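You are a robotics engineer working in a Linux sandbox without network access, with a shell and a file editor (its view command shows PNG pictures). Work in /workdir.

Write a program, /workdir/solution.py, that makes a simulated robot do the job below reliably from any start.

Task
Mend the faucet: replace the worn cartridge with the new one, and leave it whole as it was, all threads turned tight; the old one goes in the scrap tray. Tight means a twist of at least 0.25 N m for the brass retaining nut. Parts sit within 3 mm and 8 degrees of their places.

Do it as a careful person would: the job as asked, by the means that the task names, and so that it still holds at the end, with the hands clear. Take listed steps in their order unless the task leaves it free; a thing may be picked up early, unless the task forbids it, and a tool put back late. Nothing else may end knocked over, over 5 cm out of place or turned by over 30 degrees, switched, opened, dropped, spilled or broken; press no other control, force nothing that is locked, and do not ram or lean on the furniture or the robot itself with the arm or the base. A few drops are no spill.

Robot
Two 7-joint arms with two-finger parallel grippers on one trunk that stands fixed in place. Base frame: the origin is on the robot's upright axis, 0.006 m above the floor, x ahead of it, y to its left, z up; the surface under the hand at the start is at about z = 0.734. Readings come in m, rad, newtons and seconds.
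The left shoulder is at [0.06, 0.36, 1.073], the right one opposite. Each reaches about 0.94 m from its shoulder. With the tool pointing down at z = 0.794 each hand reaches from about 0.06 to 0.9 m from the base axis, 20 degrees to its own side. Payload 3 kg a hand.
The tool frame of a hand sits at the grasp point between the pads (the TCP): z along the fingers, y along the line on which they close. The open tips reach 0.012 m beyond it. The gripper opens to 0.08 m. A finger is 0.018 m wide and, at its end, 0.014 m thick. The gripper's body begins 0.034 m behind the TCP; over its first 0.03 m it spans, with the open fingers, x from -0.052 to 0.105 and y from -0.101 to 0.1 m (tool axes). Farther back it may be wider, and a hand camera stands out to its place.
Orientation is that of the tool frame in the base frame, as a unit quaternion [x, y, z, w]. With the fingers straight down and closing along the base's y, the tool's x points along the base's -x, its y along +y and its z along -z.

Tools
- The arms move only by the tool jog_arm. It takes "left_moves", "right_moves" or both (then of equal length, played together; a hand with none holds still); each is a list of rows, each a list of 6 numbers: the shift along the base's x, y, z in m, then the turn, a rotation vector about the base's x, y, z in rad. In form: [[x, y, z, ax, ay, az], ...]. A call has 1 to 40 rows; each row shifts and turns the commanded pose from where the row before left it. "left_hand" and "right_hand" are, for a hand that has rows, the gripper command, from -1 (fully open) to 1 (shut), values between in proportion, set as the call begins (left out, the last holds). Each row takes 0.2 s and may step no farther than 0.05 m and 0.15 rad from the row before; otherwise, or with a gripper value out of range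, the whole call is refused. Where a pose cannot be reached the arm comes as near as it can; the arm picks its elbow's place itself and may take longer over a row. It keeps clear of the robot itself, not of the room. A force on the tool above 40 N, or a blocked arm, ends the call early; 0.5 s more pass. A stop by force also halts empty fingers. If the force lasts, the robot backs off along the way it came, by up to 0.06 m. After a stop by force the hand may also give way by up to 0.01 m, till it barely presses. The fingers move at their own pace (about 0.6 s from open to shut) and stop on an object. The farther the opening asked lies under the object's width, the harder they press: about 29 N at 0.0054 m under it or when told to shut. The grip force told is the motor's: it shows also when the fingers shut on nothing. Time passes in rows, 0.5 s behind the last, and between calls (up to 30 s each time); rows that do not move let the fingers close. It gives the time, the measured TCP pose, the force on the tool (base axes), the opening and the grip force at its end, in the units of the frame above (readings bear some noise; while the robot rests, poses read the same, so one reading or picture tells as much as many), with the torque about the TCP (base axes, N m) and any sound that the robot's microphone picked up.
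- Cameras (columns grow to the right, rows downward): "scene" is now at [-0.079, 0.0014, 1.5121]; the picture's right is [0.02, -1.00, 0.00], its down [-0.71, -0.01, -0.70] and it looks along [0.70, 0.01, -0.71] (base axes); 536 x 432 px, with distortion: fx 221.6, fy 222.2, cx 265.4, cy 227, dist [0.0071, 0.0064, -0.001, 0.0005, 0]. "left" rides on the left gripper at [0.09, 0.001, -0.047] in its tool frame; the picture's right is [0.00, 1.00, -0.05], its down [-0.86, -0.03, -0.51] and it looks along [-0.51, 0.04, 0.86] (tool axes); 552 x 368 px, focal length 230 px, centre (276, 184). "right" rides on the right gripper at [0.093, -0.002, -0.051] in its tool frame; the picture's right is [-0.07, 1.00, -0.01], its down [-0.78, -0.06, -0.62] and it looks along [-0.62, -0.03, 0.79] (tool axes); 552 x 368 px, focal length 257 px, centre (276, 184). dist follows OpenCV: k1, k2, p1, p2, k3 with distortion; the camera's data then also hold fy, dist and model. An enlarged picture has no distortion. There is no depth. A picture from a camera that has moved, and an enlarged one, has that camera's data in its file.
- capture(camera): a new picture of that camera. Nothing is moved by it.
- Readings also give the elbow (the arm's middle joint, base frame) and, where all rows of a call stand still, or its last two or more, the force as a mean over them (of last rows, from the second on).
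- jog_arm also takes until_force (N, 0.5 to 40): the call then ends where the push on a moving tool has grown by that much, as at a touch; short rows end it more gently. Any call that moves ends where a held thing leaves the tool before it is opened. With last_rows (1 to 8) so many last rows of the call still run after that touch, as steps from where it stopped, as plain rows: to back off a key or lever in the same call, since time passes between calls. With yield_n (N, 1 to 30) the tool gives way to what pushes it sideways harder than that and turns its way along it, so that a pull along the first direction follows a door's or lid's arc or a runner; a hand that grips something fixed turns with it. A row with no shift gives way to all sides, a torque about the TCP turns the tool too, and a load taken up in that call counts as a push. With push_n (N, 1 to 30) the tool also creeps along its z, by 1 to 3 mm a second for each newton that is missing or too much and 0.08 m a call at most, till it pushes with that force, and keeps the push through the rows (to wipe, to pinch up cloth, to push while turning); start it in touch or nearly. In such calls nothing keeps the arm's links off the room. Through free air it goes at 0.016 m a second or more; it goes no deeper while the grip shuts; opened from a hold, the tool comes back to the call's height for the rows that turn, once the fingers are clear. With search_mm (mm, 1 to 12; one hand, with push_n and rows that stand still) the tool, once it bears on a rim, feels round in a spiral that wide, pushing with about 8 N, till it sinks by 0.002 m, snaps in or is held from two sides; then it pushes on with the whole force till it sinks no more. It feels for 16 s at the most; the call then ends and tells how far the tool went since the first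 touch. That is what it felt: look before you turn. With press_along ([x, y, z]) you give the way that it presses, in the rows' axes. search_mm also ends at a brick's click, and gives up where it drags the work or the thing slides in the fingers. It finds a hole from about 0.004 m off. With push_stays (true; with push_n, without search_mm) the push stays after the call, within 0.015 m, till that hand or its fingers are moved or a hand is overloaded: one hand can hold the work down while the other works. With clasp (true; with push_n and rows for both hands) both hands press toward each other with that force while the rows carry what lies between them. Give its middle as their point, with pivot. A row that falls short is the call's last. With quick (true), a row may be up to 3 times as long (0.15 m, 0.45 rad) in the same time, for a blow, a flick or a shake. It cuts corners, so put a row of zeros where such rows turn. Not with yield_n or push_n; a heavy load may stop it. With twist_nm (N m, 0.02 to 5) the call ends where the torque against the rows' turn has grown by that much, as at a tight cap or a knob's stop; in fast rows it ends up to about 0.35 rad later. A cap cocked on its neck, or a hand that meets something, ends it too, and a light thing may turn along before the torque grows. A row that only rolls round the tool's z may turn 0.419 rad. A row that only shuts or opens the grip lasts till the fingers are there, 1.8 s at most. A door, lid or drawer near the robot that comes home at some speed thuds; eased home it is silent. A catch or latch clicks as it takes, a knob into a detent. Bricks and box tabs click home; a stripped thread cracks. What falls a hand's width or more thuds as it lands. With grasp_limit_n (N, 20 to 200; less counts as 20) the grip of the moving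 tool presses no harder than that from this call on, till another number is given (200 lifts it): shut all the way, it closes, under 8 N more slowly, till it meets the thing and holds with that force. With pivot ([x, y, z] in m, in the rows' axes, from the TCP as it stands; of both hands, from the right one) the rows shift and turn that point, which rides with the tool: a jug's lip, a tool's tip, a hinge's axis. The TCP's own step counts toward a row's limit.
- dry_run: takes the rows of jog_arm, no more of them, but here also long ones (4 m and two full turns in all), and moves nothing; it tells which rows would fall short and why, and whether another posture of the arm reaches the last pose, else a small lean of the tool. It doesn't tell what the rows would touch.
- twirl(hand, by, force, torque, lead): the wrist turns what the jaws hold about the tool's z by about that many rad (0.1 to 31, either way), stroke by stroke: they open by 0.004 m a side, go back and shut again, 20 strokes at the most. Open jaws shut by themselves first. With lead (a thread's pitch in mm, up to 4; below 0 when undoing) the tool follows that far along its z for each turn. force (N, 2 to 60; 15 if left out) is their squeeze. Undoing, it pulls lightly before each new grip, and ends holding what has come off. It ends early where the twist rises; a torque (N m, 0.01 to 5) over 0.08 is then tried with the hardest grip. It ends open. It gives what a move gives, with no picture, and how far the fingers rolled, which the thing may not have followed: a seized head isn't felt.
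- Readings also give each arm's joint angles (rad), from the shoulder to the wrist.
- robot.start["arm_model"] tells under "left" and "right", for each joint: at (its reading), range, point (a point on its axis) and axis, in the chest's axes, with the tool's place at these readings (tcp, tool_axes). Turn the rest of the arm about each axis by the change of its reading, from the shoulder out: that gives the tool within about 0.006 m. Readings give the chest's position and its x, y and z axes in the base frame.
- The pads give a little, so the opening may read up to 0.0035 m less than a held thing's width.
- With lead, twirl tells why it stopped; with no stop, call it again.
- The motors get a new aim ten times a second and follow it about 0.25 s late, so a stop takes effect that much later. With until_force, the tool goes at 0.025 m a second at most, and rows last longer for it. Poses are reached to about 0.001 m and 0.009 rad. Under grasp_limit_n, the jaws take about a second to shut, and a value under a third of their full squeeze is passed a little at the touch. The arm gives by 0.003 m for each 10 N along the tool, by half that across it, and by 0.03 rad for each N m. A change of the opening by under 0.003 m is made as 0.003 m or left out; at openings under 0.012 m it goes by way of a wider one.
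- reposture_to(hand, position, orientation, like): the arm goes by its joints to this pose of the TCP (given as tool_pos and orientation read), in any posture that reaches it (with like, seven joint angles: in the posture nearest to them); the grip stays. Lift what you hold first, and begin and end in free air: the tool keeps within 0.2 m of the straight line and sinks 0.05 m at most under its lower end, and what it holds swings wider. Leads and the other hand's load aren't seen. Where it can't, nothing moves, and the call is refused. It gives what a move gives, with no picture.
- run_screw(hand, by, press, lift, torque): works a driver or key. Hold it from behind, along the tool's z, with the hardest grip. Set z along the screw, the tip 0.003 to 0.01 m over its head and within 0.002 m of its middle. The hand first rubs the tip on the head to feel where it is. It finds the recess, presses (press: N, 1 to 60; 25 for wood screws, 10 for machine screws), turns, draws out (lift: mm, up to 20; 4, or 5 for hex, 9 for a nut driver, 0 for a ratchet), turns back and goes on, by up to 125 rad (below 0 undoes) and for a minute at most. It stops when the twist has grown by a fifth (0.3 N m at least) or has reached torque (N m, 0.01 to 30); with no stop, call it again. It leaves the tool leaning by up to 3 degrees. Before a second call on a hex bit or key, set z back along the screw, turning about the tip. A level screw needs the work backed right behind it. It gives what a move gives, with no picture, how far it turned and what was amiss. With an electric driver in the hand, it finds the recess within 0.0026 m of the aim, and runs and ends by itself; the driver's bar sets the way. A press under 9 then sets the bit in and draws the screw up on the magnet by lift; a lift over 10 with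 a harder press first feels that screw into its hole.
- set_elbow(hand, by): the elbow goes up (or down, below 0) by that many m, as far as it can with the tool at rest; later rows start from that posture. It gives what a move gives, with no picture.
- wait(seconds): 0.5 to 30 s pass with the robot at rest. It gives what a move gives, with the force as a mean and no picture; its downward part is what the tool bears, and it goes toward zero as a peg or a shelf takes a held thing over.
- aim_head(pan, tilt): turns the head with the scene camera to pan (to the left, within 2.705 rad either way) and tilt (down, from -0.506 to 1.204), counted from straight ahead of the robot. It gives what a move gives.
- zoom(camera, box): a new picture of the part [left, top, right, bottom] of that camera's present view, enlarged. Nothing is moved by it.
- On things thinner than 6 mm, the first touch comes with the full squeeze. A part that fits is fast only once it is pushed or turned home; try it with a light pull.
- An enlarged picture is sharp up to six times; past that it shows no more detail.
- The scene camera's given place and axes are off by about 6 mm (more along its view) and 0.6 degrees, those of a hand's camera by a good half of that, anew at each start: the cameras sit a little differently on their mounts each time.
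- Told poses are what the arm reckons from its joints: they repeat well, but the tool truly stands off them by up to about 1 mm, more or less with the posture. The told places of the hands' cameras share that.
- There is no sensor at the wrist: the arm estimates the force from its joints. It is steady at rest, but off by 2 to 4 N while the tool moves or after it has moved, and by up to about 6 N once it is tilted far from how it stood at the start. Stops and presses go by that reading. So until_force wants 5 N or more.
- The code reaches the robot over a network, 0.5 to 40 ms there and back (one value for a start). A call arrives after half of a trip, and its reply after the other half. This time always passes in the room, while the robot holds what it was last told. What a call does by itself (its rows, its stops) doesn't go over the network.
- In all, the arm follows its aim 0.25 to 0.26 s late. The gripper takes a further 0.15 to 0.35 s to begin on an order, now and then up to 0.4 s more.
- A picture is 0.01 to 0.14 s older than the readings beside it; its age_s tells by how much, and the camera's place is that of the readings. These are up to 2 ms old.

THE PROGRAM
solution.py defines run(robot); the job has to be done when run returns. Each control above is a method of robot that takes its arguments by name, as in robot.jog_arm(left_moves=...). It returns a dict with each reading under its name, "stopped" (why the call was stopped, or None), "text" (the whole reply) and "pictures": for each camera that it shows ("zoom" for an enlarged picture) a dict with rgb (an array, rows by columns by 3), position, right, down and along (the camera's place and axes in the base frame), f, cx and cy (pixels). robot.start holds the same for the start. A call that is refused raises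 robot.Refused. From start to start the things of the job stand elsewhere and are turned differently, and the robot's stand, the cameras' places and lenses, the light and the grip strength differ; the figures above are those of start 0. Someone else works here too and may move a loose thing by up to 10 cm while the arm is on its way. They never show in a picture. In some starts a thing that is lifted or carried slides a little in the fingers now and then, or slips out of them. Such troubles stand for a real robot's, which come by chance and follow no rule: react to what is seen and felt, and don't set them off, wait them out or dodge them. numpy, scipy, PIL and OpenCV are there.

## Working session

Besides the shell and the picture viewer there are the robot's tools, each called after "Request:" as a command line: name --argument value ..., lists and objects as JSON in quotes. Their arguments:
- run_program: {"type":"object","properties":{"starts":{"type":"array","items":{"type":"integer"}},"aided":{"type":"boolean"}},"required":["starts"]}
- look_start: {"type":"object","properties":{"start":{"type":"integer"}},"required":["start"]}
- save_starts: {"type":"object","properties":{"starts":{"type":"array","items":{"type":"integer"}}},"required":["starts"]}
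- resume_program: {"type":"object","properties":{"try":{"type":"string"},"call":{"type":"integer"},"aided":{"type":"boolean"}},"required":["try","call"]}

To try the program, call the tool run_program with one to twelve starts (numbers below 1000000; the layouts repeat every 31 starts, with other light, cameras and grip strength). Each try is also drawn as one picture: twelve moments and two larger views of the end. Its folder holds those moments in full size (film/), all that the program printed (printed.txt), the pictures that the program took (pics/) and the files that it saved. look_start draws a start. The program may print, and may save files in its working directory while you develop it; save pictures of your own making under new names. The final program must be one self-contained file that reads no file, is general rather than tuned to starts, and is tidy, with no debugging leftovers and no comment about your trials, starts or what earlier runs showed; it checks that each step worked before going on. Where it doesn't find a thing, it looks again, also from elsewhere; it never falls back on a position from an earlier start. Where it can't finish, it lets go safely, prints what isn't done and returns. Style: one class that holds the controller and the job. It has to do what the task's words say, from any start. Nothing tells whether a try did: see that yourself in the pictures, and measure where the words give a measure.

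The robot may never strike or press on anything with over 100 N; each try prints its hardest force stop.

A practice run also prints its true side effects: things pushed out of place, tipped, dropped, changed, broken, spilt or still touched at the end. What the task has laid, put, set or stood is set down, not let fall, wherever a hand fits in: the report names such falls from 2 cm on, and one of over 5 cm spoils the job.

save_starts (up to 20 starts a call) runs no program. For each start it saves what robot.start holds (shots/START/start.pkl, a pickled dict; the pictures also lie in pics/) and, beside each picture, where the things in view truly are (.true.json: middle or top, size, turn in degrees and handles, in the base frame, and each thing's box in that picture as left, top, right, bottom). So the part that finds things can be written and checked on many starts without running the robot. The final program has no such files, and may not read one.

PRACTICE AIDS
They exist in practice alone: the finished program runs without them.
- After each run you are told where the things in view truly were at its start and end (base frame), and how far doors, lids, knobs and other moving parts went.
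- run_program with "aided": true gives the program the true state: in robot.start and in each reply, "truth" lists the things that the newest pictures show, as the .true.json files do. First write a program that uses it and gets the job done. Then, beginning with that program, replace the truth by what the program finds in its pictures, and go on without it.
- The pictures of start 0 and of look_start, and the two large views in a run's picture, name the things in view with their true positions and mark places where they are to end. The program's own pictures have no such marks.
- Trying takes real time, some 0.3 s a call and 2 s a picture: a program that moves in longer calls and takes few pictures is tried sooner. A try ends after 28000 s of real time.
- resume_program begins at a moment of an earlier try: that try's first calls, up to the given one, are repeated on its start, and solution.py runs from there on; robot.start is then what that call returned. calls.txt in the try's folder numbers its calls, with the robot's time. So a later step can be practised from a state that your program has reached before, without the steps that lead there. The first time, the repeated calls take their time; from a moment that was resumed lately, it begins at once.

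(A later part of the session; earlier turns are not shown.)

```bash
cd /workdir && cat src/30_motion.py
```

```text
    # ------------------------------------------------------------------ the robot

    def call(self, control, **arguments):
        """Use a control; note its readings and sounds, and whether a held part is still there."""
        try:
            reply = getattr(self.robot, control)(**arguments)
        except self.robot.Refused as refusal:
            raise RuntimeError(f"{control} was refused: {refusal}") from refusal
        self.readings.update(reply)
        self.sounds += re.findall(r"\b(snap|pop|crack)", " ".join(re.findall("heard:.*", reply["text"])))
        if reply["stopped"]:
            self.strain = np.zeros(3)
        held = self.held
        if held:
            self.poses[held.name] = self.tool(held.hand) @ np.linalg.inv(held.hold)
            if self.opening(held.hand) < held.width - 0.003 or "left the tool" in (reply["stopped"] or ""):
                self.lose(held.name)
                raise RuntimeError(f"the {held.name} slipped out of the fingers")
        return reply

    def tool(self, hand):
        pose = self.frame(self.readings[f"{hand}_tool_pos"])
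        pose[:3, :3] = Rotation.from_quat(self.readings[f"{hand}_orientation"]).as_matrix()
        return pose

    def force(self, hand):
        return np.array(self.readings[f"{hand}_wrist_force"])

    def twist(self, hand):
        return self.readings[f"{hand}_torque"][2]

    def opening(self, hand):
        return self.readings[f"{hand}_grip_width"]

    def jog(self, hand, rows, **options):
        """Play rows of shifts and turns; returns why they were stopped, if they were."""
        return self.call("jog_arm", **{f"{hand}_moves": np.asarray(rows, float).tolist()}, **options)["stopped"]

    def nudge(self, hand, shift, turn=0.0, rows=1, **options):
        """Shift the tool and turn it about the vertical."""
        return self.jog(hand, [np.r_[shift, 0, 0, turn] / rows] * rows, **options)

    def rest(self):
        """Let arm and fingers come to a standstill."""
        self.call("wait", seconds=0.5)

    def set_jaws(self, hand, opening):
        self.jog(hand, np.zeros((2, 6)), **{f"{hand}_hand": float(np.clip(1 - opening / 0.04, -1, 1))})
        for _ in range(3):
            if abs(self.opening(hand) - opening) < 0.003 or (opening == 0 and self.readings[f"{hand}_finger_force"] > 12):
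                return
            self.rest()

    def fingers(self, hand):
        """The corners of each finger, with a margin."""
        corners = np.array([(x, self.opening(hand) / 2 + y, z) for x in (-0.011, 0.011)
                            for y, z in ((-0.001, 0.013), (0.015, 0.013), (-0.001, -0.036), (0.033, -0.036))])
        return [self.placed(self.tool(hand), corners * [1, side, 1]) for side in (1, -1)]

    def corners(self, name, margin=0.0):
        """The corners of each of the thing's boxes, in its own frame."""
        return np.array([list(itertools.product(*zip(low - margin, high + margin))) for low, high in self.size(name, "boxes")])

    def blinds(self, hand, wanted):
        """The fingers, and the loose parts but for the wanted one."""
        loose = [name for name in PARTS if name in self.poses and name not in self.mounted and name != wanted]
        return self.fingers(hand) + [box for name in loose for box in self.placed(self.poses[name], self.corners(name, 2 * MM))]

    def capture(self, hand, wanted=None):
        picture = self.call("capture", camera=hand)["pictures"][hand]
        self.cameras[hand] = (picture, self.tool(hand))
        return self.view_of(hand, picture, self.blinds(hand, wanted))

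    def zoom(self, hand, name, margin=0.008):
        """An enlarged view of the thing."""
        picture, tool_then = self.cameras[hand]
        view = self.view_of(hand, picture)
        point = self.placed(tool_then @ np.linalg.inv(self.tool(hand)), self.middle(name))
        radius = (self.size(name, "sight")[2] + margin) * self.pixels_per_metre(view, point)
        whole = np.array(view.clear.shape[::-1])
        half = whole * np.clip(radius / whole[1], 1 / 12, 1 / 2)
        centre = np.clip(self.project(view, point), half, whole - half)
        box = [round(edge) for edge in (*(centre - half), *(centre + half))]
        return self.view_of(hand, self.call("zoom", camera=hand, box=box)["pictures"]["zoom"], self.blinds(hand, name))

    # ------------------------------------------------------------------ reach and room

    @staticmethod
    def shoulder(hand):
        return np.array([0.06, 0.36 * SIDES[hand], 1.073])

    def posture(self, hand, tools, swivel=0.0):
        """The arm for each pose of the tool, with the elbow swivelled that far from its highest place.

        turn is the last joint's angle; bend and roll are the cosines of the two before it.
        """
        axis = tools[:, :3, 2]
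        flange = tools[:, :3, 3] - TOOL_LENGTH * axis
        forearm = self.unit(flange - self.shoulder(hand))
        roll = 1.0
        for _ in range(3):
            hinge = self.unit(np.cross(forearm, axis))
            wrist = flange - WRIST_OFFSET * np.cross(axis, hinge)
            span = np.linalg.norm(wrist - self.shoulder(hand), axis=1, keepdims=True)
            line = (wrist - self.shoulder(hand)) / span
            across = self.unit(np.cross(UP, line))
            roll = np.minimum(roll, (hinge * across).sum(1))
            raised = np.cross(line, across) * np.cos(swivel) + across * np.sin(swivel)
            dip = np.arccos(np.clip((span ** 2 + FOREARM ** 2 - UPPER_ARM ** 2) / (2 * span * FOREARM), -1, 1))
            forearm = line * np.cos(dip + FOREARM_CRANK) - raised * np.sin(dip + FOREARM_CRANK)
        turn = np.arctan2(-(tools[:, :3, 0] * hinge).sum(1), (tools[:, :3, 1] * hinge).sum(1))
        return SimpleNamespace(
            wrist=wrist, elbow=wrist - FOREARM * (line * np.cos(dip) - raised * np.sin(dip)), forearm=forearm,
            inward=-SIDES[hand] * hinge, span=span[:, 0], turn=self.wrapped(turn + SIDES[hand] * np.pi / 4),
            bend=(forearm * axis).sum(1), roll=roll)

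    def boxes_of(self, name):
        """The boxes that a thing fills, each as a pose and its half sizes."""
        corners = [(self.poses[name], box) for box in self.size(name, "boxes")]
        if "slab" in self.shape(name):
            yaw, box = self.shape(name)["slab"]
            corners.append((self.poses[name] @ self.frame(yaw=yaw), np.array(box) * MM * self.scale))
        return [(pose @ self.frame((low + high) / 2), (high - low) / 2) for pose, (low, high) in corners]

    def obstacles(self, ignored=()):
        """The boxes of all things but the held and the ignored ones; the tray is a floor and four walls."""
        ignored = [*ignored, self.held and self.held.name]
        boxes = [box for name in self.poses if name not in ignored for box in self.boxes_of(name)]
        if self.tray:
            pose, half = self.tray
            for side in np.array([(1, 0, 0), (-1, 0, 0), (0, 1, 0), (0, -1, 0), (0, 0, -1)]):
                thin = np.where(side, TRAY_FLOOR / 2, half)
                boxes.append((pose @ self.frame(side * (half - thin)), thin))
        return boxes + ([] if "clutter" in ignored else self.clutter)

    @staticmethod
    def distance(points, boxes, flat=False):
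        """From each point to the nearest of the boxes; if flat, as seen from above."""
        nearest = np.full(points.shape[:-1], 1.0)
        for pose, half in boxes:
            beyond = np.abs((points - pose[:3, 3]) * [1, 1, not flat] @ pose[:3, :3]) - half
            nearest = np.minimum(nearest, np.sqrt(np.square(np.maximum(beyond, 0)).sum(-1)))
        return nearest

    def room(self, hand, tools, opening, ignored=(), swivel=25 * DEG):
        """For each pose of the tool, the least gap between arm, hand or held part and the things round them."""
        spheres = [[(0, side * (opening / 2 + 0.007), 0.002, 0.011), (0, side * (opening / 2 + 0.016), -0.02, 0.015)]
                   for side in (1, -1)] + [HAND_SPHERES]
        if self.held and self.held.name not in ignored:
            corners = [corner for low, high in self.size(self.held.name, "boxes")
                       for corner in itertools.product(*zip(low, (low + high) / 2, high))]
            spheres.append(np.c_[self.placed(np.linalg.inv(self.held.hold), corners), np.zeros(len(corners))])
        spheres = np.vstack(spheres)
        centres = [(tools[:, :3, :3] @ spheres[:, :3].T).transpose(0, 2, 1) + tools[:, None, :3, 3]]
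        radii = list(spheres[:, 3])
        for arm in (self.posture(hand, tools, side * swivel) for side in (1, -1)):
            for back, aside, radius in ((0, 0, 0.06), (0, 0.07, 0.06), (0.07, 0.085, 0.045), (0.14, 0.07, 0.05),
                                        (0.21, 0.03, 0.065), (0.29, 0, 0.07)):
                centres.append((arm.wrist - back * arm.forearm + aside * arm.inward)[:, None])
                radii.append(radius)
            centres.append(arm.elbow[:, None])
            radii.append(0.08)
        centres = np.concatenate(centres, 1)
        over_table = 0.01 + 6 * (centres[..., 2] - 1.05 * np.array(radii) - self.table)
        gaps = self.distance(centres, self.obstacles(ignored)) - radii
        gaps[:, :4] += 0.006  # the fingers may come that much nearer
        return np.minimum(gaps, over_table).min(1)

    def effort(self, hand, tools, opening, ignored=()):
        """How awkward each pose of the tool is; infinite if it is out of reach or too near to something."""
        arm = self.posture(hand, tools)
        able = ((arm.span < LONGEST_SPAN) & (arm.span > 0.25) & (np.abs(arm.turn) < WIDEST_TURN)
                & (arm.bend < 0.96) & (arm.bend > -0.75) & (arm.roll > 0.2) & (-tools[:, 2, 2] > np.cos(WIDEST_TILT)))
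        room = np.full(len(tools), -1.0)
        if able.any():
            room[able] = self.room(hand, tools[able], opening, ignored)
        effort = (np.maximum(0.035 - room, 0) / 0.015) ** 2 + (np.maximum(arm.span - 0.685, 0) / 0.02) ** 2
        return np.where(room > (8 - 2 * self.failures) * MM, effort + 0.2 * (arm.turn / 2) ** 4, np.inf)

    # ------------------------------------------------------------------ moving

    def between(self, hand, start, goal, step):
        """Poses along the straight way to the goal; the tool turns the way round that the wrist allows."""
        swings, yaws = [], []
        for pose in (start, goal):
            swings.append(self.unit(np.cross(-UP, pose[:3, 2])) * self.tilt(pose @ DOWN))
            yaws.append(self.heading(Rotation.from_rotvec(-swings[-1]).apply(-pose[:3, 0])))
        ends = np.array([start, goal])
        expected = np.diff(self.posture(hand, ends).turn + self.heading(ends[:, :3, 3] - self.shoulder(hand)))[0]
        turn = expected + self.wrapped(yaws[1] - yaws[0] - expected)
        shift, swing = goal[:3, 3] - start[:3, 3], swings[1] - swings[0]
        count = int(max(np.linalg.norm(shift) / step, (abs(turn) + np.linalg.norm(swing)) / 0.145)) + 1
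        shares = np.linspace(0, 1, count + 1)[:, None]
        poses = np.tile(np.eye(4), (count + 1, 1, 1))
        poses[:, :3, :3] = (Rotation.from_rotvec(swings[0] + shares * swing)
                            * Rotation.from_rotvec((yaws[0] + shares * turn) * UP)).as_matrix()
        poses[:, :3, 3] = start[:3, 3] + shares * shift
        return poses @ DOWN

    def glide(self, hand, goal, step=0.03, **options):
        """Go straight to the goal."""
        poses = self.between(hand, self.tool(hand), goal, step)
        turns = Rotation.from_matrix(poses[1:, :3, :3] @ poses[:-1, :3, :3].transpose(0, 2, 1)).as_rotvec()
        rows = np.c_[np.diff(poses[:, :3, 3], axis=0), turns]
        for first in range(0, len(rows), 40):
            stopped = self.jog(hand, rows[first:first + 40], **options)
            if stopped:
                raise RuntimeError(f"the {hand} hand was stopped: {stopped}")
        if not self.near(self.tool(hand), goal, 0.008, 4 * DEG):
            raise RuntimeError(f"the {hand} hand fell short of its goal")

    @staticmethod
    def near(one, other, distance, angle):
        turn = Rotation.from_matrix(one[:3, :3] @ other[:3, :3].T).magnitude()
        return np.linalg.norm(one[:3, 3] - other[:3, 3]) < distance and turn < angle

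    def settle(self, hand, goal):
        """Take out what a move has left of the way to the goal, unless the tool bears on something."""
        for gain in (0.9, 0.6, 0.6, 0.5, 0.5):
            tool = self.tool(hand)
            error = np.r_[goal[:3, 3] - tool[:3, 3], Rotation.from_matrix(goal[:3, :3] @ tool[:3, :3].T).as_rotvec()]
            there = np.hypot(*error[:2]) < 0.4 * MM and abs(error[2]) < MM and np.linalg.norm(error[3:]) < 0.6 * DEG
            if there or self.force(hand)[2] > 9:
                return
            self.jog(hand, [gain * error])

    def lower(self, hand, goal):
        """Go down to the goal gently, and stop if something is in the way."""
        self.glide(hand, self.shifted(goal, 1.5 * MM * UP), 0.005, until_force=11)
        self.settle(hand, goal)

    def push(self, hand, force, depth):
        """Creep straight down until the tool bears with the force or a part snaps; False if not within the depth."""
        start = self.tool(hand)[:3, 3]
        self.sounds = []
        for _ in range(70):
            here, felt = self.tool(hand)[:3, 3], self.force(hand)
            bears = felt[2] > force + (-2 if -self.strain[2] * STIFFNESS > force else 4)
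            if bears or "snap" in self.sounds:
                return True
            if start[2] - here[2] > depth:
                break
            step = 0.6 * (start - here) + 0.1 * MM * (felt - np.clip(felt, -3.5, 3.5))
            step[2] = -(1.2 if -self.strain[2] > MM and felt[2] > force - 9 else 2.4) * MM
            if not self.nudge(hand, step):
                self.strain += here + step - self.tool(hand)[:3, 3]
        return False

    def relax(self, hand):
        """End a push."""
        strain, self.strain = self.strain, np.zeros(3)
        if np.linalg.norm(strain) > MM:
            self.nudge(hand, -0.9 * strain)

    def over(self, hand, tool, height):
        return self.within_reach(hand, self.shifted(tool, height * UP), LONGEST_SPAN + 0.002)

    def rise(self, hand, by):
        self.glide(hand, self.over(hand, self.tool(hand), by), 0.01)

    def within_reach(self, hand, tool, span):
        """The pose, drawn toward the shoulder if the arm would span more than that."""
        excess = max(self.posture(hand, tool[None]).span[0] - span, 0)
        return self.shifted(tool, 1.15 * excess * self.unit((self.shoulder(hand) - tool[:3, 3]) * [1, 1, 0]))

    def routes(self, hand, start, goal):
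        """Ways to the goal, each as its corners: the straight one, then ever higher ones."""
        yield [goal]
        lowest = max(start[2, 3], goal[2, 3])
        across = (goal[:3, 3] - start[:3, 3]) * [1, 1, 0]
        for height in np.arange(lowest, max(lowest + 0.1, self.table + 0.45), 0.04):
            for early, late in ((0.4, 0.4), (0, 0.4), (0.4, 0), (0, 0)):
                corners = [self.shifted(start, early * across + (height - start[2, 3]) * UP),
                           self.shifted(goal, -late * across + (height - goal[2, 3]) * UP)]
                yield [self.within_reach(hand, corner, LONGEST_SPAN - 0.004)
                       for corner, end in zip(corners, (start, goal)) if corner[2, 3] > end[2, 3] + 0.002] + [goal]

    def travel(self, hand, goal):
        """Take the lowest way to the goal that is free and keeps the wrist bent; the other hand makes room first."""
        if self.working not in (None, hand):
            self.park(self.working)
        self.working = hand
        start = self.tool(hand)
        for corners in self.routes(hand, start, goal):
            poses = np.vstack([self.between(hand, *leg, 0.012) for leg in itertools.pairwise([start] + corners)])
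            from_ends = np.linalg.norm(poses[:, None, :3, 3] - poses[[0, -1], :3, 3], axis=2).min(1)
            room, bend = self.room(hand, poses, self.opening(hand), swivel=35 * DEG), self.posture(hand, poses).bend
            needed = min(0.025, room[0], room[-1]) - 0.004
            free = np.all(room >= np.clip(0.004, needed, needed + 0.2 * from_ends))
            if free and bend.max() <= max(0.975 + 0.005 * self.failures, bend[0], bend[-1]):
                for corner in corners:
                    self.glide(hand, corner, 0.025 if self.held else 0.04)
                    self.raise_elbow(hand)
                return self.rest()
        raise RuntimeError(f"there is no free way for the {hand} hand")

    def raise_elbow(self, hand):
        """Bring the elbow back up if it has swung aside."""
        arm, elbow = self.posture(hand, self.tool(hand)[None]), np.array(self.readings[f"{hand}_elbow"])
        line = self.unit(arm.wrist[0] - self.shoulder(hand))
        now, best = (self.unit(np.cross(line, point - self.shoulder(hand))) for point in (elbow, arm.elbow[0]))
        if now @ best < np.cos(22 * DEG) and arm.elbow[0, 2] - elbow[2] > 0.008:
            self.call("set_elbow", hand=hand, by=float(arm.elbow[0, 2] - elbow[2]))

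    def park(self, hand):
        self.travel(hand, self.frame((0.45, 0.52 * SIDES[hand], self.table + 0.42)) @ DOWN)
        self.working = None

    def viewpoint(self, hand, point, offset, turn, sway=0.0):
        """A pose that has the point at the offset in the tool's axes, leaning or standing back only if it must."""
        outward = self.heading(point - self.shoulder(hand))
        choices = np.array(list(itertools.product(np.arange(0, 61, 10) * DEG, (0, 0.03, 0.06, 0.1, 0.16, 0.24))))
        wrist = self.frame(yaw=turn - SIDES[hand] * np.pi / 4) @ DOWN
        tools = np.array([self.frame(point, outward, -lean, sway) @ wrist @ self.frame(-np.array(offset) - back * UP)
                          for lean, back in choices])
        return self.cheapest(self.effort(hand, tools, self.opening(hand)) + choices @ [3, 15], tools)

    def from_both_sides(self, hand, point, x, z, turn=0.0, aside=0.065):
        """Stop in turn at two places that have the point at x and z of the tool's axes, once to either side."""
        for y in (aside, -aside):
            self.travel(hand, self.viewpoint(hand, point, (x, y, z), turn))
            yield
```

```bash
cd /workdir && cat src/40_find.py
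```

```text
    # ------------------------------------------------------------------ the table from above

    def grid_at(self, height):
        return np.dstack([GRID, np.full(GRID.shape[:2], self.table + height)])

    def from_above(self, views, height):
        """For each view, its colours less the table's on the grid at that height, and which cells it shows."""
        plain = (np.abs(GRID - [0.64, 0]) < [0.28, 0.5]).all(2)
        if self.bare is not None:
            plain = (self.bare > 0.02) & (np.abs(GRID - [0.68, 0]) < [0.32, 0.55]).all(2)
        maps, shown = [], []
        for view in views:
            pixels = np.clip(self.project(view, self.grid_at(height)), -10, 5000)
            colours = cv2.medianBlur(self.sample(self.colours(view), pixels), 3)
            shown.append(view.clear[self.cells(view, pixels)] > 0)
            maps.append(colours - np.median(colours[shown[-1] & plain], 0) if (shown[-1] & plain).any() else 0 * colours)
        return np.array(maps), np.array(shown)

    @staticmethod
    def agreed(marks, shown, share):
        """The cells that are marked in that share of the views that show them, and in two at least."""
        return ((marks & shown).sum(0) >= np.maximum(share * shown.sum(0), 2)).astype(np.uint8)

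    def patches(self, mask, height):
        """A box on the table round each patch of the grid."""
        boxes = []
        for contour in cv2.findContours(mask, cv2.RETR_LIST, cv2.CHAIN_APPROX_SIMPLE)[0]:
            if cv2.contourArea(contour, oriented=True) < 0:
                centre, sides, angle = cv2.minAreaRect(contour)
                pose = self.frame((*(GRID[0, 0] + CELL * np.array(centre)), self.table + height / 2), angle * DEG)
                boxes.append((pose, np.array([*(CELL * (np.array(sides) + 1)), height]) / 2))
        return boxes

    def find_tray(self, views):
        """The scrap tray is the red thing of a tray's size."""
        colours, shown = self.from_above(views, 0.034)
        red = self.agreed(colours[..., 1] > 0.2, shown, 0.65)
        red = cv2.morphologyEx(red, cv2.MORPH_CLOSE, np.ones((9, 9), np.uint8))
        trays = [box for box in self.patches(red, 0.038)
                 if 0.058 < box[1][:2].max() < 0.09 and 0.044 < box[1][:2].min() < 0.072]
        if trays:
            self.tray = min(trays, key=lambda box: self.off_axis(box[0]))
        return bool(trays)

    def find_new_cartridge(self, views):
        """The new cartridge is the thing beside the faucet that most views show bluest; returns whether there is one."""
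        colours, shown = self.from_above(views, 0.022)
        ranked = np.sort([cv2.dilate(layer, None, iterations=3) for layer in colours[..., 2] * shown] * shown, 0)[::-1]
        blue = cv2.GaussianBlur(np.take_along_axis(ranked, np.maximum(shown.sum(0) // 2, 1)[None], 0)[0], (0, 0), 1.5)
        points = self.grid_at(TRAY_FLOOR)
        blue *= np.linalg.norm(points - self.poses["faucet"][:3, 3], axis=2) < 0.45
        blue *= self.distance(points, self.obstacles(["new cartridge", "clutter"]), flat=True) > 0
        if blue.max() > 0.4:
            self.poses["new cartridge"] = self.frame(points.reshape(-1, 3)[blue.argmax()])
        return blue.max() > 0.4

    def map_table(self, views):
        """Where the table is bare, and which other things lie on it."""
        colours, shown = self.from_above(views, 0.0)
        covered = self.agreed(np.linalg.norm(colours / [0.5, 0.1, 0.14], axis=-1) > 1, shown, 0.85)
        covered = cv2.morphologyEx(covered, cv2.MORPH_OPEN, np.ones((4, 4), np.uint8))
        self.bare = CELL * cv2.distanceTransform(np.uint8((covered == 0) & (shown.sum(0) >= 2)), cv2.DIST_L2, 5)
        known = self.obstacles(["clutter"])
        self.clutter = [(pose, half) for pose, half in self.patches(covered, 0.075)
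                        if 0.015 < half[:2].max() < 0.055 and self.distance(pose[:3, 3], known, flat=True) > 0.05]

    def fit_standing(self, views, name, pose, yaws):
        """The pose of a large thing that stands near that pose, turned from it by about one of the yaws; or None."""
        guesses = [pose @ self.frame(yaw=yaw * DEG) for yaw in yaws]
        height = 0.018 if name == "faucet" and not self.calibrated else 0.0
        pose, match = self.fit(views, self.model_of(name), guesses, (0.03, 0.03, height), 0.006,
                               (0.02, 0.02, height, 0, 0, 0.2), tolerance=2.5)
        return pose if match > GOOD_MATCH else None

    def find_standing(self, views, name, centre, spread, back=0.0):
        """The pose of a large thing that stands, turned any way, about that far back from the centre; or None."""
        guesses = [self.frame((*centre, self.table), yaw * DEG) @ self.frame((0, back, 0)) for yaw in range(0, 360, 4)]
        height = 0.015 if name == "faucet" and not self.calibrated else 0.0
        rough, _ = self.fit(views, self.model_of(name), guesses, (*spread, 0), 0.012, (0.02, 0.02, height, 0, 0, 0.2),
                            tries=12, tolerance=2.5)
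        return self.fit_standing(views, name, rough, (-4, -2, 0, 2, 4, 180))

    def set_faucet(self, pose):
        """Note the faucet's pose; the parts on it go along."""
        self.poses["faucet"] = self.poses["body"] = pose
        for name in self.mounted:
            self.poses[name] = self.seat(name)

    def seat(self, name):
        return self.poses["faucet"] @ self.frame(self.size(name, "seat") * UP)

    def off_axis(self, pose):
        return np.linalg.norm(pose[..., :2, 3] - self.poses["faucet"][:2, 3], axis=-1)

    def read_table(self, views):
        """Find what stands round the faucet; returns whether all of it was found.  The leaflet faces the faucet."""
        leaflet = self.find_standing(views, "leaflet", self.poses["faucet"][:2, 3], (0.18, 0.18), back=0.3)
        if leaflet is not None:
            self.poses["leaflet"] = leaflet
        found = [leaflet is not None, self.find_tray(views),
                 "worn cartridge" not in self.mounted or self.find_new_cartridge(views)]
        self.map_table(views)
        return all(found)

    def survey(self):
        """Look over the whole table from above, from more places if something is missed."""
        views = []
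        for places in ([(0.62, 0.33), (0.52, 0.08)], [(0.42, 0.3), (0.64, 0.12)], [(0.55, 0.45), (0.56, 0.2)]):
            for hand, (x, y) in itertools.product(SIDES, places):
                self.travel(hand, self.frame((x, y * SIDES[hand], TABLE_GUESS + 0.45), 0, 11 * DEG) @ DOWN)
                views.append(self.capture(hand, "new cartridge"))
            faucet = self.find_standing(views, "faucet", (0.67, 0), (0.24, 0.34))
            if faucet is not None:
                self.table = faucet[2, 3]
                self.set_faucet(faucet)
                if self.read_table(views[-4:]) or (len(views) > 4 and self.read_table(views)):
                    return views
        raise RuntimeError("faucet, leaflet, scrap tray and new cartridge were not all found")

    # ------------------------------------------------------------------ how the cameras sit

    def calibrate(self):
        """Look at the faucet from all sides with both hands; that gives the cameras' mounts, scale and table."""
        views = []
        for hand in sorted(SIDES, key=lambda hand: hand == self.nearest_hand(self.middle("body"))):
            for turn, sway, offset in CALIBRATION_VIEWS:
                self.travel(hand, self.viewpoint(hand, self.middle("body"), offset, turn, sway))
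                views.append(self.zoom(hand, "body", 0.018))
        for spread in (0.021, 0.006):
            misses = self.adjust(self.sightings(views, spread))
            for view in views:
                self.correct(view, self.mounts[view.hand])
        if any(sum(miss < 1.2 * MM for miss in misses[hand]) < 5 for hand in SIDES):
            self.mounts = {hand: np.zeros(6) for hand in SIDES}
            raise RuntimeError("the views of the faucet do not agree")
        self.calibrated = True

    def sightings(self, views, spread):
        """Each view that shows the faucet's head, with the head's place in the camera's axes."""
        guesses = [self.poses["body"] @ self.frame(yaw=yaw * DEG) for yaw in (-4, 0, 4)]
        found = []
        for view in views:
            pose, match = self.fit([view], self.model_of("body"), guesses, [spread] * 3, 0.003,
                                   (0.01, 0.01, 0.01, 0, 0, 0.1), tolerance=1.0)
            if match > GOOD_MATCH:
                found.append((view, view.axes @ (self.middle("body", pose) - view.eye)))
        return found

    def adjust(self, sightings):
        """Set mounts, scale and the faucet's place so that the sightings agree; returns each hand's misses."""
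        first = self.middle("body")

        def misses(unknowns):
            for view, seen in sightings:
                mount = unknowns[4:10] if view.hand == "left" else unknowns[10:16]
                self.correct(view, mount)
                place = view.axes @ (first + unknowns[:3] + SIDES[view.hand] * unknowns[16:] - view.eye)
                miss, ray = place - seen * (1 + unknowns[3]), self.unit(seen)
                yield miss - 0.85 * (miss @ ray) * ray

        def residuals(unknowns):
            return np.concatenate([unknowns / doubts] + [miss / (0.2 * MM) for miss in misses(unknowns)])

        doubts = np.r_[[0.02] * 3, 0.06, [0.0035, 0.0035, 0.006, 0.007, 0.007, 0.007] * 2, [0.5 * MM] * 3]
        unknowns = least_squares(residuals, np.zeros(19), loss="soft_l1", f_scale=2.0, x_scale=doubts).x
        sizes = [np.linalg.norm(miss) for miss in misses(unknowns)]
        self.mounts = {"left": unknowns[4:10], "right": unknowns[10:16]}
        self.scale *= 1 + unknowns[3]
        self.set_faucet(self.shifted(self.poses["faucet"], first + unknowns[:3] - self.middle("body")))
        self.table = self.poses["faucet"][2, 3]
        return {hand: [size for size, (view, _) in zip(sizes, sightings) if view.hand == hand] for hand in SIDES}

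    # ------------------------------------------------------------------ close looks

    def nearest_hand(self, point):
        return min(SIDES, key=lambda hand: np.linalg.norm(point - self.shoulder(hand)))

    def close_up(self, hand, name):
        """Stop at two places close over the thing, at other ones after each failure."""
        load = self.held.hold[2, 3] if self.held else 0.0
        turn = (0.0, 0.9, -0.9)[self.failures % 3]
        return self.from_both_sides(hand, self.middle(name), 0.03, 0.085 + load, turn)

    def far_off(self, hand, point, height):
        """Stop at two places that have the point in the middle of the picture."""
        turn = SIDES[hand] * (0.8, -0.6, 1.8)[self.failures % 3]
        return self.from_both_sides(hand, point, 0.07 - 0.45 * height, height, turn)

    def rests(self, name, pitches=None):
        """The ways in which the part can lie on a level surface, with its middle over the origin."""
        poses = []
        for pitch in pitches or self.shape(name)["pitches"]:
            period = 360 if name == "lever" or pitch % 180 else 360 / self.shape(name).get("corners", 360)
            for yaw in np.arange(0, period, 7.5):
                pose = self.frame(yaw=yaw * DEG, pitch=pitch * DEG)
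                foot = [*self.middle(name, pose)[:2], self.placed(pose, self.corners(name))[..., 2].min()]
                poses.append(self.shifted(pose, -np.array(foot)))
        return poses

    def lose(self, name):
        self.held = None
        self.lost.setdefault(name, self.middle(name))
        del self.poses[name]

    def measure(self, hand, name):
        """Measure a part where it should be; returns whether it is there.

        It rests on something level or, if that fits much better, lies askew.  A lost part may have turned end for end,
        and has to match well unless it is the stained one.
        """
        views = [self.zoom(hand, name, 0.012) for _ in self.close_up(hand, name)]
        model, expected, lost = self.model_of(name), self.poses[name], name in self.lost
        rests = [self.shifted(rest, self.middle(name) - self.middle(name, rest)) for rest in self.rests(name)
                 if name != "lever" or rest[:3, 0] @ expected[:3, 0] > 0.9]
        tilts = [np.eye(4)] + [self.frame(yaw=turn, pitch=pitch * DEG) @ self.frame(yaw=-turn)
                               for turn in TURNS[::2 - lost] for pitch in (10, 22, 34)[:2 + lost]]
        fits = []
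        for axis in (expected[:3, 2], -expected[:3, 2])[:1 + lost]:
            guesses = [rest for rest in rests if rest[:3, 2] @ axis > 0.9] or [expected]
            level, match = self.fit(views, model, guesses, (0.021, 0.021, 0.009), 0.003,
                                    (0.01, 0.01, 0.01, 0, 0, 0.2), tries=6)
            askew, better = self.fit(views, model, [expected, *level @ tilts], [0.009 * (1 + lost)] * 3, 0.003,
                                     (0.01, 0.01, 0.01, 0.2, 0.2, 0.2))
            fits += [(level, match), (askew, better - 0.07)]
        pose, match = max(fits, key=lambda entry: entry[1])
        if match < GOOD_MATCH + 0.05 * (lost and name != "worn cartridge"):
            return False
        self.poses[name] = pose
        self.lost.pop(name, None)
        return True

    def locate(self, hand, name):
        if not self.measure(hand, name):
            if name in self.mounted:
                self.locate_faucet(hand)
            else:
                self.lose(name)
            raise RuntimeError(f"the {name} is not where it should be")

    def search(self, name):
        """Look for a lost part, lying or leaning, on faucet, slab, table and trays: where it was last, then all over."""
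        last, model = self.lost[name][:2], self.model_of(name)
        slab = self.shape("faucet")["slab"][1][1][2] * MM * self.scale
        seated = [self.seat(name) @ self.frame(0.024 * UP, yaw, pitch * DEG)
                  for yaw in np.arange(0, 360, 10) * DEG for pitch in (0, 14, 28)]
        for centre, spread, leaning in ((last, 0.13, ()), (last, 0.3, ()), (last, 0.15, (35, 60, 135)),
                                        ((0.66, 0.3), 0.33, ()), ((0.66, -0.3), 0.33, ())):
            point = np.array([*centre, self.table])
            hand, away = self.nearest_hand(point), self.off_axis(self.frame(point))
            views = [self.capture(hand, name) for _ in self.far_off(hand, point, 0.11 + 0.7 * spread)]
            levels = [TRAY_FLOOR / 2, slab] if away < spread + 0.1 else [TRAY_FLOOR / 2]
            lying = [self.shifted(rest, point + level * UP) for rest in self.rests(name, leaning) for level in levels]
            slack = (0.01, 0.01, 0.004, 0.2 * any(leaning), 0.2 * any(leaning), 0.2)
            fits = [self.fit(views, model, lying, (spread, spread, 0), 0.003 + spread / 43, slack, tries=24)]
            if away < spread:
                fits.append(self.fit(views, model, seated, (0.008, 0.008, 0.024), 0.004, slack, tries=8))
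            for self.poses[name], match in sorted(fits, key=lambda entry: -entry[1]):
                if match > 0.6 * GOOD_MATCH and self.measure(self.nearest_hand(self.middle(name)), name):
                    return
            self.lose(name)
        raise RuntimeError(f"the {name} was not found")

    def locate_faucet(self, hand):
        """Measure the faucet anew: its turn by the slab, its axis by its head."""
        wide, close = zip(*[(self.capture(hand), self.zoom(hand, "body")) for _ in self.close_up(hand, "body")])
        rough = self.fit_standing(wide, "faucet", self.poses["faucet"], range(-15, 16, 5))
        if rough is not None:
            guesses = [rough @ self.frame(yaw=yaw * DEG) for yaw in (-15, -7.5, 0, 7.5)]
            head, match = self.fit(close, self.model_of("body"), guesses, (0.006, 0.006, 0.002), 0.002,
                                   (0.005, 0.005, 0.003, 0, 0, 0.2))
            if match > GOOD_MATCH:
                self.set_faucet(self.frame((*head[:2, 3], (head[2, 3] + self.table) / 2), self.heading(rough[:3, 0])))
                return
        moved = self.find_standing(wide, "faucet", self.poses["faucet"][:2, 3], (0.13, 0.13))
        if moved is None:
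            self.survey()
        else:
            self.set_faucet(moved)
        raise RuntimeError("the faucet is not where it should be")

    def locate_tray(self, hand):
        """Measure the scrap tray anew, looking past what the hand holds."""
        if not self.find_tray([self.capture(hand, None if self.held else "worn cartridge")
                               for _ in self.from_both_sides(hand, self.tray[0][:3, 3], 0.02, 0.2, aside=0.12)]):
            self.survey()

    def check_hold(self):
        """See how the part sits in the jaws: whether it has slid down or, if that fits much better, swung."""
        held = self.held
        views = [self.zoom(held.hand, held.name)]
        model, tool = self.model_of(held.name), self.tool(held.hand)
        axes = self.frame(yaw=self.heading(tool[:3, 1]) - np.pi / 2)[:3, :3]
        spin = 0.1 * (held.name == "lever")
        pose, match = self.fit(views, model, [self.poses[held.name]], (0, 0, 0.012), 0.002,
                               (0, 0.001, 0.005, 0, 0, spin), axes)
        guesses = [tool @ self.frame(pitch=pitch * DEG) @ np.linalg.inv(held.hold) for pitch in range(-36, 37, 6)]
        swung, better = self.fit(views, model, guesses, (0.008, 0, 0.012), 0.002,
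                                 (0.005, 0.001, 0.005, 0, 0.2, spin), axes, tries=8)
        if max(match, better - 0.05) > 0.7 * GOOD_MATCH:
            held.hold = np.linalg.inv(swung if better - 0.05 > match else pose) @ tool
```

```bash
cd /workdir && cat src/50_handle.py src/60_job.py
```

```text
    # ------------------------------------------------------------------ choosing grasps

    def hold_for(self, name, grip=0, turn=0.0, lean=0.0):
        """The tool's pose in the part's frame."""
        x, z, addition, _ = self.size(name, "grips")[grip]
        return self.frame((x, 0, z + addition / self.scale), turn, lean) @ DOWN

    def grip_of(self, name, hold):
        """The number of the grip that the hold is nearest to."""
        grips = range(len(self.shape(name)["grips"]))
        return min(grips, key=lambda grip: np.linalg.norm((self.hold_for(name, grip) - hold)[:3, 3]))

    def width_at(self, name, tool):
        return self.size(name, "grips")[self.grip_of(name, np.linalg.inv(self.poses[name]) @ tool), 3]

    def reach_costs(self, hand, name, poses, holds):
        """Costs and poses of the tool, for each pose of the part, each hold, and each turn that its shape leaves free."""
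        step = 360 if name == "lever" else 30 if abs(poses[0][2, 2]) > 0.5 else 15
        turns = np.array([self.frame(yaw=turn * DEG) for turn in range(0, 360, step)])
        tools = np.array(poses)[:, None, None] @ turns @ np.array(holds)[:, None]
        touched = [name] + (self.mounted + ["body"] if self.off_axis(poses[0]) < 0.02 else [])
        width = self.size(name, "grips")[self.grip_of(name, holds[0]), 3]
        effort = self.effort(hand, tools.reshape(-1, 4, 4), width + JAW_PLAY, touched)
        return effort.reshape(tools.shape[:3]) + 30 * tools[..., 2, 1] ** 2 + 8 * self.tilt(tools @ DOWN) ** 4, tools

    def holds(self, name, grip):
        """The holds at that grip that leave the part clear of the palm, each with a cost for being askew."""
        turns = [0] if name != "lever" else [0, 180] if grip else [0, 30, 150, 180, 210, 330]
        for turn, lean in itertools.product(np.array(turns) * DEG, LEANS):
            hold = self.hold_for(name, grip, turn, lean)
            if self.placed(np.linalg.inv(hold), self.corners(name))[..., 2].min() > -PALM:
                yield hold, 0.5 * np.sin(turn / 2) + 20 * np.sin(turn) ** 2 + 12 * lean ** 2

    def relays(self, name, holds):
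        """For each hold, at how many of its pitches, counted from upright, the part cannot be set down."""
        rests = np.array([self.rests(name, [pitch])[0] for pitch in self.shape(name)["pitches"]])
        turns = np.array([np.eye(4), self.frame(yaw=np.pi * (name != "lever"))])
        tools = rests[:, None, None] @ turns[:, None] @ np.array(holds)
        heights = tools[..., 2, :3] @ HAND_SPHERES[:, :3].T + tools[..., 2, 3:] - 1.05 * HAND_SPHERES[:, 3]
        able = (heights.min(-1) > 0) & (self.tilt(tools @ DOWN) < WIDEST_TILT)
        return (able.any(1).cumsum(0) == 0).sum(0)

    def grasp_costs(self, hand, name, poses, goals, grip):
        """As reach_costs, over all holds and with the cost of going on to a goal, directly or by way of the table."""
        holds, askew = zip(*self.holds(name, grip))
        onward = np.minimum(self.reach_costs(hand, name, goals, holds)[0].min((0, 2)), 9 + 60 * self.relays(name, holds))
        costs, tools = self.reach_costs(hand, name, poses, holds)
        return costs + (onward + askew + 200 * (grip > 0))[:, None], tools

    @staticmethod
    def cheapest(costs, choices):
        if not np.isfinite(costs.min(initial=np.inf)):
            raise RuntimeError("the hand has no room or no reach there")
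        return choices[np.unravel_index(costs.argmin(), costs.shape)]

    def spots(self, name, pitch):
        """Poses in which the part would rest on bare table, with costs for being cramped, far off or near the edge."""
        points = self.grid_at(0.0)[::7, ::7]
        gap = np.minimum(self.bare[::7, ::7], self.distance(points, self.obstacles(), flat=True))
        gap -= self.size(name, "sight")[2]
        away = np.linalg.norm(points - self.poses["faucet"][:3, 3], axis=2)
        costs = 5 * away + (np.maximum(0.045 - gap, 0) / 0.02) ** 2 + 30 * np.maximum(0.49 - points[..., 0], 0)
        free = (gap > 0.012) & (away < 0.52)
        if not free.any():
            raise RuntimeError("there is no bare table near the faucet")
        rests = self.rests(name, [pitch])[::8]
        poses = [self.shifted(rest, point) for point in points[free] for rest in rests]
        return np.repeat(costs[free], len(rests)), np.array(poses)

    def scrap_places(self):
        """Poses in which a cartridge would stand in the scrap tray, the middle one first, or lie in it."""
        pose, half = self.tray
        floor = self.frame((*pose[:2, 3], self.table + TRAY_FLOOR), self.heading(pose[:3, 0]))
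        standing = [self.frame((half - 0.038) * (x, y, 0)) for x, y in itertools.product((0, 1, -1), repeat=2)]
        return floor @ np.array(standing + self.rests("cartridge", [90])[::4])

    # ------------------------------------------------------------------ taking and setting down

    def approach(self, hand, name, tool):
        self.travel(hand, self.over(hand, tool, HOVER))
        self.set_jaws(hand, self.width_at(name, tool) + JAW_PLAY)
        self.lower(hand, tool)

    def grip(self, hand, name):
        self.set_jaws(hand, 0)
        if abs(self.opening(hand) - self.width_at(name, self.tool(hand))) > 0.003:
            raise RuntimeError(f"the fingers did not close on the {name}")

    def clear_of_faucet(self, pose):
        """How far a part has to rise from that pose to be clear of the faucet's head."""
        top = max(self.poses[name][2, 3] + self.size(name, "boxes")[..., 2].max() for name in self.mounted + ["body"])
        return top - pose[2, 3] + 0.025

    def lift(self, hand, name):
        self.held = SimpleNamespace(name=name, hand=hand, width=self.opening(hand),
                                    hold=np.linalg.inv(self.poses[name]) @ self.tool(hand))
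        if name in self.mounted:
            self.mounted.remove(name)
        self.rise(hand, self.clear_of_faucet(self.poses[name]) if self.off_axis(self.poses[name]) < 0.02 else 0.04)

    def take(self, name, goals):
        """Take the part from wherever it is, with the hand and the hold that suit the goals best."""
        if name in self.lost:
            self.search(name)
        if name == "nut" and name in self.mounted:
            return self.unscrew()
        ways = list(itertools.product(range(len(self.shape(name)["grips"])), SIDES))
        grip, hand = ways[np.argmin([self.grasp_costs(hand, name, [self.poses[name]], goals, grip)[0].min()
                                     + 0.3 * (hand != self.working) for grip, hand in ways])]
        self.locate(hand, name)
        self.approach(hand, name, self.cheapest(*self.grasp_costs(hand, name, [self.poses[name]], goals, grip)))
        self.grip(hand, name)
        return self.lift(hand, name)

    def fetch(self, name, goals):
        """Get the part into a hold that reaches a goal; if need be, it is set down and taken anew."""
        for _ in range(4):
            if not self.held:
                self.take(name, goals)
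            hand, hold = self.held.hand, self.held.hold
            suits = self.grip_of(name, hold) == 0 or self.off_axis(goals[0]) > 0.02
            if suits and np.isfinite(self.reach_costs(hand, name, goals, [hold])[0].min()):
                return
            self.set_aside(goals)
        raise RuntimeError(f"no hand can bring the {name} to its place")

    def carry_over(self, goals, height):
        """Bring the held part that high over the first goal or an easier one; returns the tool's pose for the goal."""
        held = self.held
        costs, tools = self.reach_costs(held.hand, held.name, goals, [held.hold])
        costs[1:] += 0.7
        tool = self.cheapest(costs, tools)
        goal = tool @ np.linalg.inv(held.hold)
        self.travel(held.hand, self.over(held.hand, tool, height))
        if self.tilt(goal) < 45 * DEG:
            self.check_hold()
        costs, tools = self.reach_costs(held.hand, held.name, [goal], [held.hold])
        tool = self.cheapest(costs[..., :1], tools)
        self.glide(held.hand, self.over(held.hand, tool, height), 0.01)
        return tool

    def let_go(self, hand, name):
        self.relax(hand)
        self.held = None
        self.set_jaws(hand, self.opening(hand) + JAW_PLAY)

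    def set_down(self, goals, height):
        hand, name = self.held.hand, self.held.name
        self.lower(hand, self.shifted(self.carry_over(goals, height), 0.004 * UP))
        if not self.push(hand, LIGHT, 0.014):
            raise RuntimeError(f"the {name} found nothing to stand on")
        if name == "lever" and self.poses[name][2, 0] < -0.8:
            self.lay_back(hand)
        self.let_go(hand, name)
        self.rise(hand, 0.05)

    def lay_back(self, hand):
        """Lower the hub of a lever that stands on its handle's tip, so that it swivels in the jaws onto its foot."""
        across = self.poses["lever"][:3, 1]
        ahead = np.cross(across, UP)
        for shift in (-0.045 * ahead - 0.03 * UP, -0.034 * UP):
            self.jog(hand, [np.r_[self.scale * shift, 20 * DEG * across] / 8] * 8, until_force=25)
        tool = self.tool(hand)
        self.poses["lever"] = self.frame((*tool[:2, 3], self.table), self.heading(ahead))
        self.held.hold = np.linalg.inv(self.poses["lever"]) @ tool

    def set_aside(self, goals):
        """Set the held part down, as upright as the hold allows, where it is easy to bring on to the goals."""
        held = self.held
        for pitch in self.shape(held.name)["pitches"]:
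            costs, spots = self.spots(held.name, pitch)
            costs += self.reach_costs(held.hand, held.name, spots, [held.hold])[0].min((1, 2))
            if np.isfinite(costs.min()):
                break
        best = np.argsort(costs)[:80]
        later = [self.grasp_costs(hand, held.name, spots[best], goals, grip)[0].min((1, 2))
                 for hand in SIDES for grip in {0, self.grip_of(held.name, held.hold)}]
        self.set_down([self.cheapest(costs[best] + np.min(later, 0, initial=999), spots[best])], 0.035)

    # ------------------------------------------------------------------ the nut

    def strokes(self, hand, way):
        """Grip the nut by its flats again and again; each time, tell how far the wrist can turn it that way."""
        for count in range(10):
            nut = self.poses["nut"] = self.frame(self.poses["nut"][:3, 3], self.heading(self.poses["nut"][:3, 0]))
            costs, tools = (part[0, 0] for part in self.reach_costs(hand, "nut", [nut], [self.hold_for("nut")]))
            order = np.argsort(way * self.posture(hand, tools).turn)
            runs = [list(run) for able, run in itertools.groupby(order, lambda index: costs[index] < 9) if able]
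            run = max(runs, key=len, default=[])[:10]
            if len(run) < 3:
                raise RuntimeError("the hand has no room to turn the nut")
            if count:
                self.glide(hand, tools[run[0]])
                self.rest()
                self.settle(hand, tools[run[0]])
            else:
                self.approach(hand, "nut", tools[run[0]])
            self.grip(hand, "nut")
            yield (len(run) - 1) * 30 * DEG
            self.let_go(hand, "nut")

    def turn_nut(self, hand, angle, step, **options):
        """Turn the gripped nut, following its thread; returns how far it went."""
        before = self.tool(hand)
        self.nudge(hand, PITCH * angle / (2 * np.pi) * UP, angle, int(abs(angle) / step) + 1, **options)
        after = self.tool(hand)
        turned = angle / 2 + self.wrapped(self.heading(after[:3, 0]) - self.heading(before[:3, 0]) - angle / 2)
        self.poses["nut"] = self.poses["nut"] @ self.frame((after[2, 3] - before[2, 3]) * UP, turned)
        return turned

    def unscrew(self):
        """Undo the nut and lift it off.  Pressing down keeps the faucet from turning while the nut is tight."""
        hand = self.nearest_hand(self.middle("nut"))
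        self.locate(hand, "nut")
        for count, stroke in enumerate(self.strokes(hand, 1)):
            if count == 0:
                self.push(hand, STEADYING, 0.002)
                stroke -= self.turn_nut(hand, 15 * DEG, 2.5 * DEG)
                self.relax(hand)
            self.turn_nut(hand, stroke, 8 * DEG)
            height = self.tool(hand)[2, 3]
            self.nudge(hand, 0.004 * UP, rows=2)
            risen = self.tool(hand)[2, 3] - height
            if risen > 0.0028:
                self.poses["nut"] = self.shifted(self.poses["nut"], risen * UP)
                return self.lift(hand, "nut")
            self.nudge(hand, -0.004 * UP)
        raise RuntimeError("the nut did not come off its thread")

    def tighten(self):
        """Screw the nut down until it is tight.  Pressing down keeps the faucet from turning along."""
        hand = self.nearest_hand(self.middle("nut"))
        if hand != self.working or self.failures:
            self.locate(hand, "nut")
        for stroke in self.strokes(hand, -1):
            for _ in range(8):
                self.push(hand, STEADYING, 0.004)
                stroke += self.turn_nut(hand, -min(stroke, 140 * DEG), 4 * DEG, twist_nm=0.35)
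                if self.readings["stopped"] or self.twist(hand) > 0.35:
                    if self.draw_tight(hand) > TIGHT:
                        return self.rise(hand, HOVER)
                    self.grip(hand, "nut")
                elif stroke < 3 * DEG:
                    break
        raise RuntimeError("the nut did not get tight")

    def draw_tight(self, hand):
        """Turn on by single degrees and let go; returns the twist that the nut took, as its drop on letting go."""
        self.push(hand, STEADYING, 0.002)
        twists = [0.0]
        while len(twists) < 10 and min(twists[-2:]) < TIGHT + 0.1:
            self.turn_nut(hand, -DEG, 2 * DEG)
            twists.append(self.twist(hand))
        self.let_go(hand, "nut")
        return twists[-1] - self.twist(hand)

    # ------------------------------------------------------------------ putting parts on

    def height_over_seat(self, name):
        return self.poses[name][2, 3] - self.seat(name)[2, 3]

    def put_on(self):
        """Bring the held part down onto the faucet and, but for the nut, press it home."""
        hand, name = self.held.hand, self.held.name
        self.locate_faucet(hand)
        entry, resists = self.size(name, "entry"), self.size(name, "resists")
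        tool = self.carry_over([self.seat(name)], self.clear_of_faucet(self.seat(name)))
        self.lower(hand, self.shifted(tool, (entry + 0.003) * UP))
        self.push(hand, LIGHT, entry + 0.006)
        if self.height_over_seat(name) > resists + 0.002:
            self.relax(hand)
            self.jog(hand, np.zeros((3, 6)), push_n=8, search_mm=4, press_along=[0, 0, -1])
            self.push(hand, LIGHT, entry)
        if self.height_over_seat(name) > resists + 0.004:
            raise RuntimeError(f"the {name} does not go onto the faucet")
        if name != "nut" and "snap" not in self.sounds:
            self.push(hand, FIRM, self.height_over_seat(name) + 0.004)
        self.let_go(hand, name)
        self.rise(hand, HOVER)
        if "tips" in self.shape(name) and "snap" not in self.sounds:
            self.press_home(hand, name)

    def press_home(self, hand, name):
        """Press on the top of a part with the fingertips."""
        opening, top = self.size(name, "tips")
        holds = [self.frame((top + 0.012) * UP, turn) @ DOWN for turn in TURNS]
        tool = self.cheapest(*self.reach_costs(hand, name, [self.seat(name)], holds))
        self.travel(hand, self.over(hand, tool, 0.05))
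        self.set_jaws(hand, opening)
        self.lower(hand, self.shifted(tool, 0.008 * UP))
        self.push(hand, FIRM, 0.012)
        self.relax(hand)
        self.rise(hand, 0.05)

    def check_seated(self, name, play=0.002):
        self.locate(self.working, name)
        pose, seat = self.poses[name], self.seat(name)
        turn = self.wrapped(self.heading(pose[:3, 0]) - self.heading(seat[:3, 0])) * (name == "lever")
        if self.height_over_seat(name) > play or self.off_axis(pose) > 0.004 or max(self.tilt(pose), abs(turn)) > 5 * DEG:
            raise RuntimeError(f"the {name} does not sit in its place")

    # ------------------------------------------------------------------ the job

    def prepare(self):
        views = self.survey()
        self.calibrate()
        for view in views:
            self.correct(view, self.mounts[view.hand])
        self.read_table(views)

    def take_off(self, name):
        if not self.held:
            self.take(name, [self.seat(name)])
        self.set_aside([self.seat(name)])

    def in_tray(self, name):
        pose, half = self.tray
        return np.all(np.abs(self.placed(np.linalg.inv(pose), self.middle(name))) < half + (-0.012, -0.012, 0.03))

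    def scrap(self, name):
        """Set the part down in the scrap tray."""
        if self.held or name in self.lost or not self.in_tray(name):
            self.fetch(name, self.scrap_places())
            self.locate_tray(self.held.hand)
            self.set_down(self.scrap_places(), 0.06)
        self.locate(self.working, name)
        self.locate_tray(self.working)
        if not self.in_tray(name):
            raise RuntimeError(f"the {name} is not in the scrap tray")

    def install(self, name):
        """Put the part on the faucet.  If that fails twice in one hold, it is set down and looked at anew."""
        if self.held and self.failures % 2 == 0:
            self.set_aside([self.seat(name)])
            self.lose(name)
        if name not in self.mounted:
            self.fetch(name, [self.seat(name)])
            self.put_on()
            self.check_seated(name, 0.008 if name == "nut" else 0.002)
            self.mounted.append(name)
        if name == "nut":
            self.tighten()
            self.check_seated(name)

    def withdraw(self):
        """Set down what is still held, straight below if no other place will do, and take the hands away."""
        held = self.held
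        if held and self.failures < 3:
            self.set_aside([self.seat(held.name)])
        elif held:
            self.nudge(held.hand, (self.table - self.tool(held.hand)[2, 3]) * UP, rows=40, until_force=7)
            self.let_go(held.hand, held.name)
            self.rise(held.hand, HOVER)
        if self.working:
            self.park(self.working)

    def recover(self):
        """Free the working hand and lift it clear."""
        hand = self.working
        if hand and self.tool(hand)[2, 3] < self.table + 0.23:
            self.relax(hand)
            if not self.held and self.opening(hand) > 0.003:
                self.set_jaws(hand, min(self.opening(hand) + JAW_PLAY, 0.08))
            self.rise(hand, HOVER)

    def attempt(self, step):
        """Do a step, again and again if it fails; returns whether it got done."""
        for self.failures in range(ATTEMPTS):
            try:
                if self.failures:
                    self.recover()
                step()
                return True
            except RuntimeError as trouble:
                print(f"Trouble: {trouble}.")
        return False

    def run(self):
        steps = [("find the things", self.prepare)]
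        steps += [(f"take off the {name}", partial(self.take_off, name)) for name in ("lever", "dome", "nut")]
        steps += [("scrap the worn cartridge", partial(self.scrap, "worn cartridge"))]
        steps += [(f"fit the {name}", partial(self.install, name)) for name in ("new cartridge", "nut", "dome", "lever")]
        while steps and self.attempt(steps[0][1]):
            steps.pop(0)
        if steps:
            self.attempt(self.recover)
        self.attempt(self.withdraw)
        print(f"Not done: {', '.join(title for title, _ in steps)}." if steps else "The faucet is mended.")


def run(robot):
    FaucetRepair(robot).run()
```

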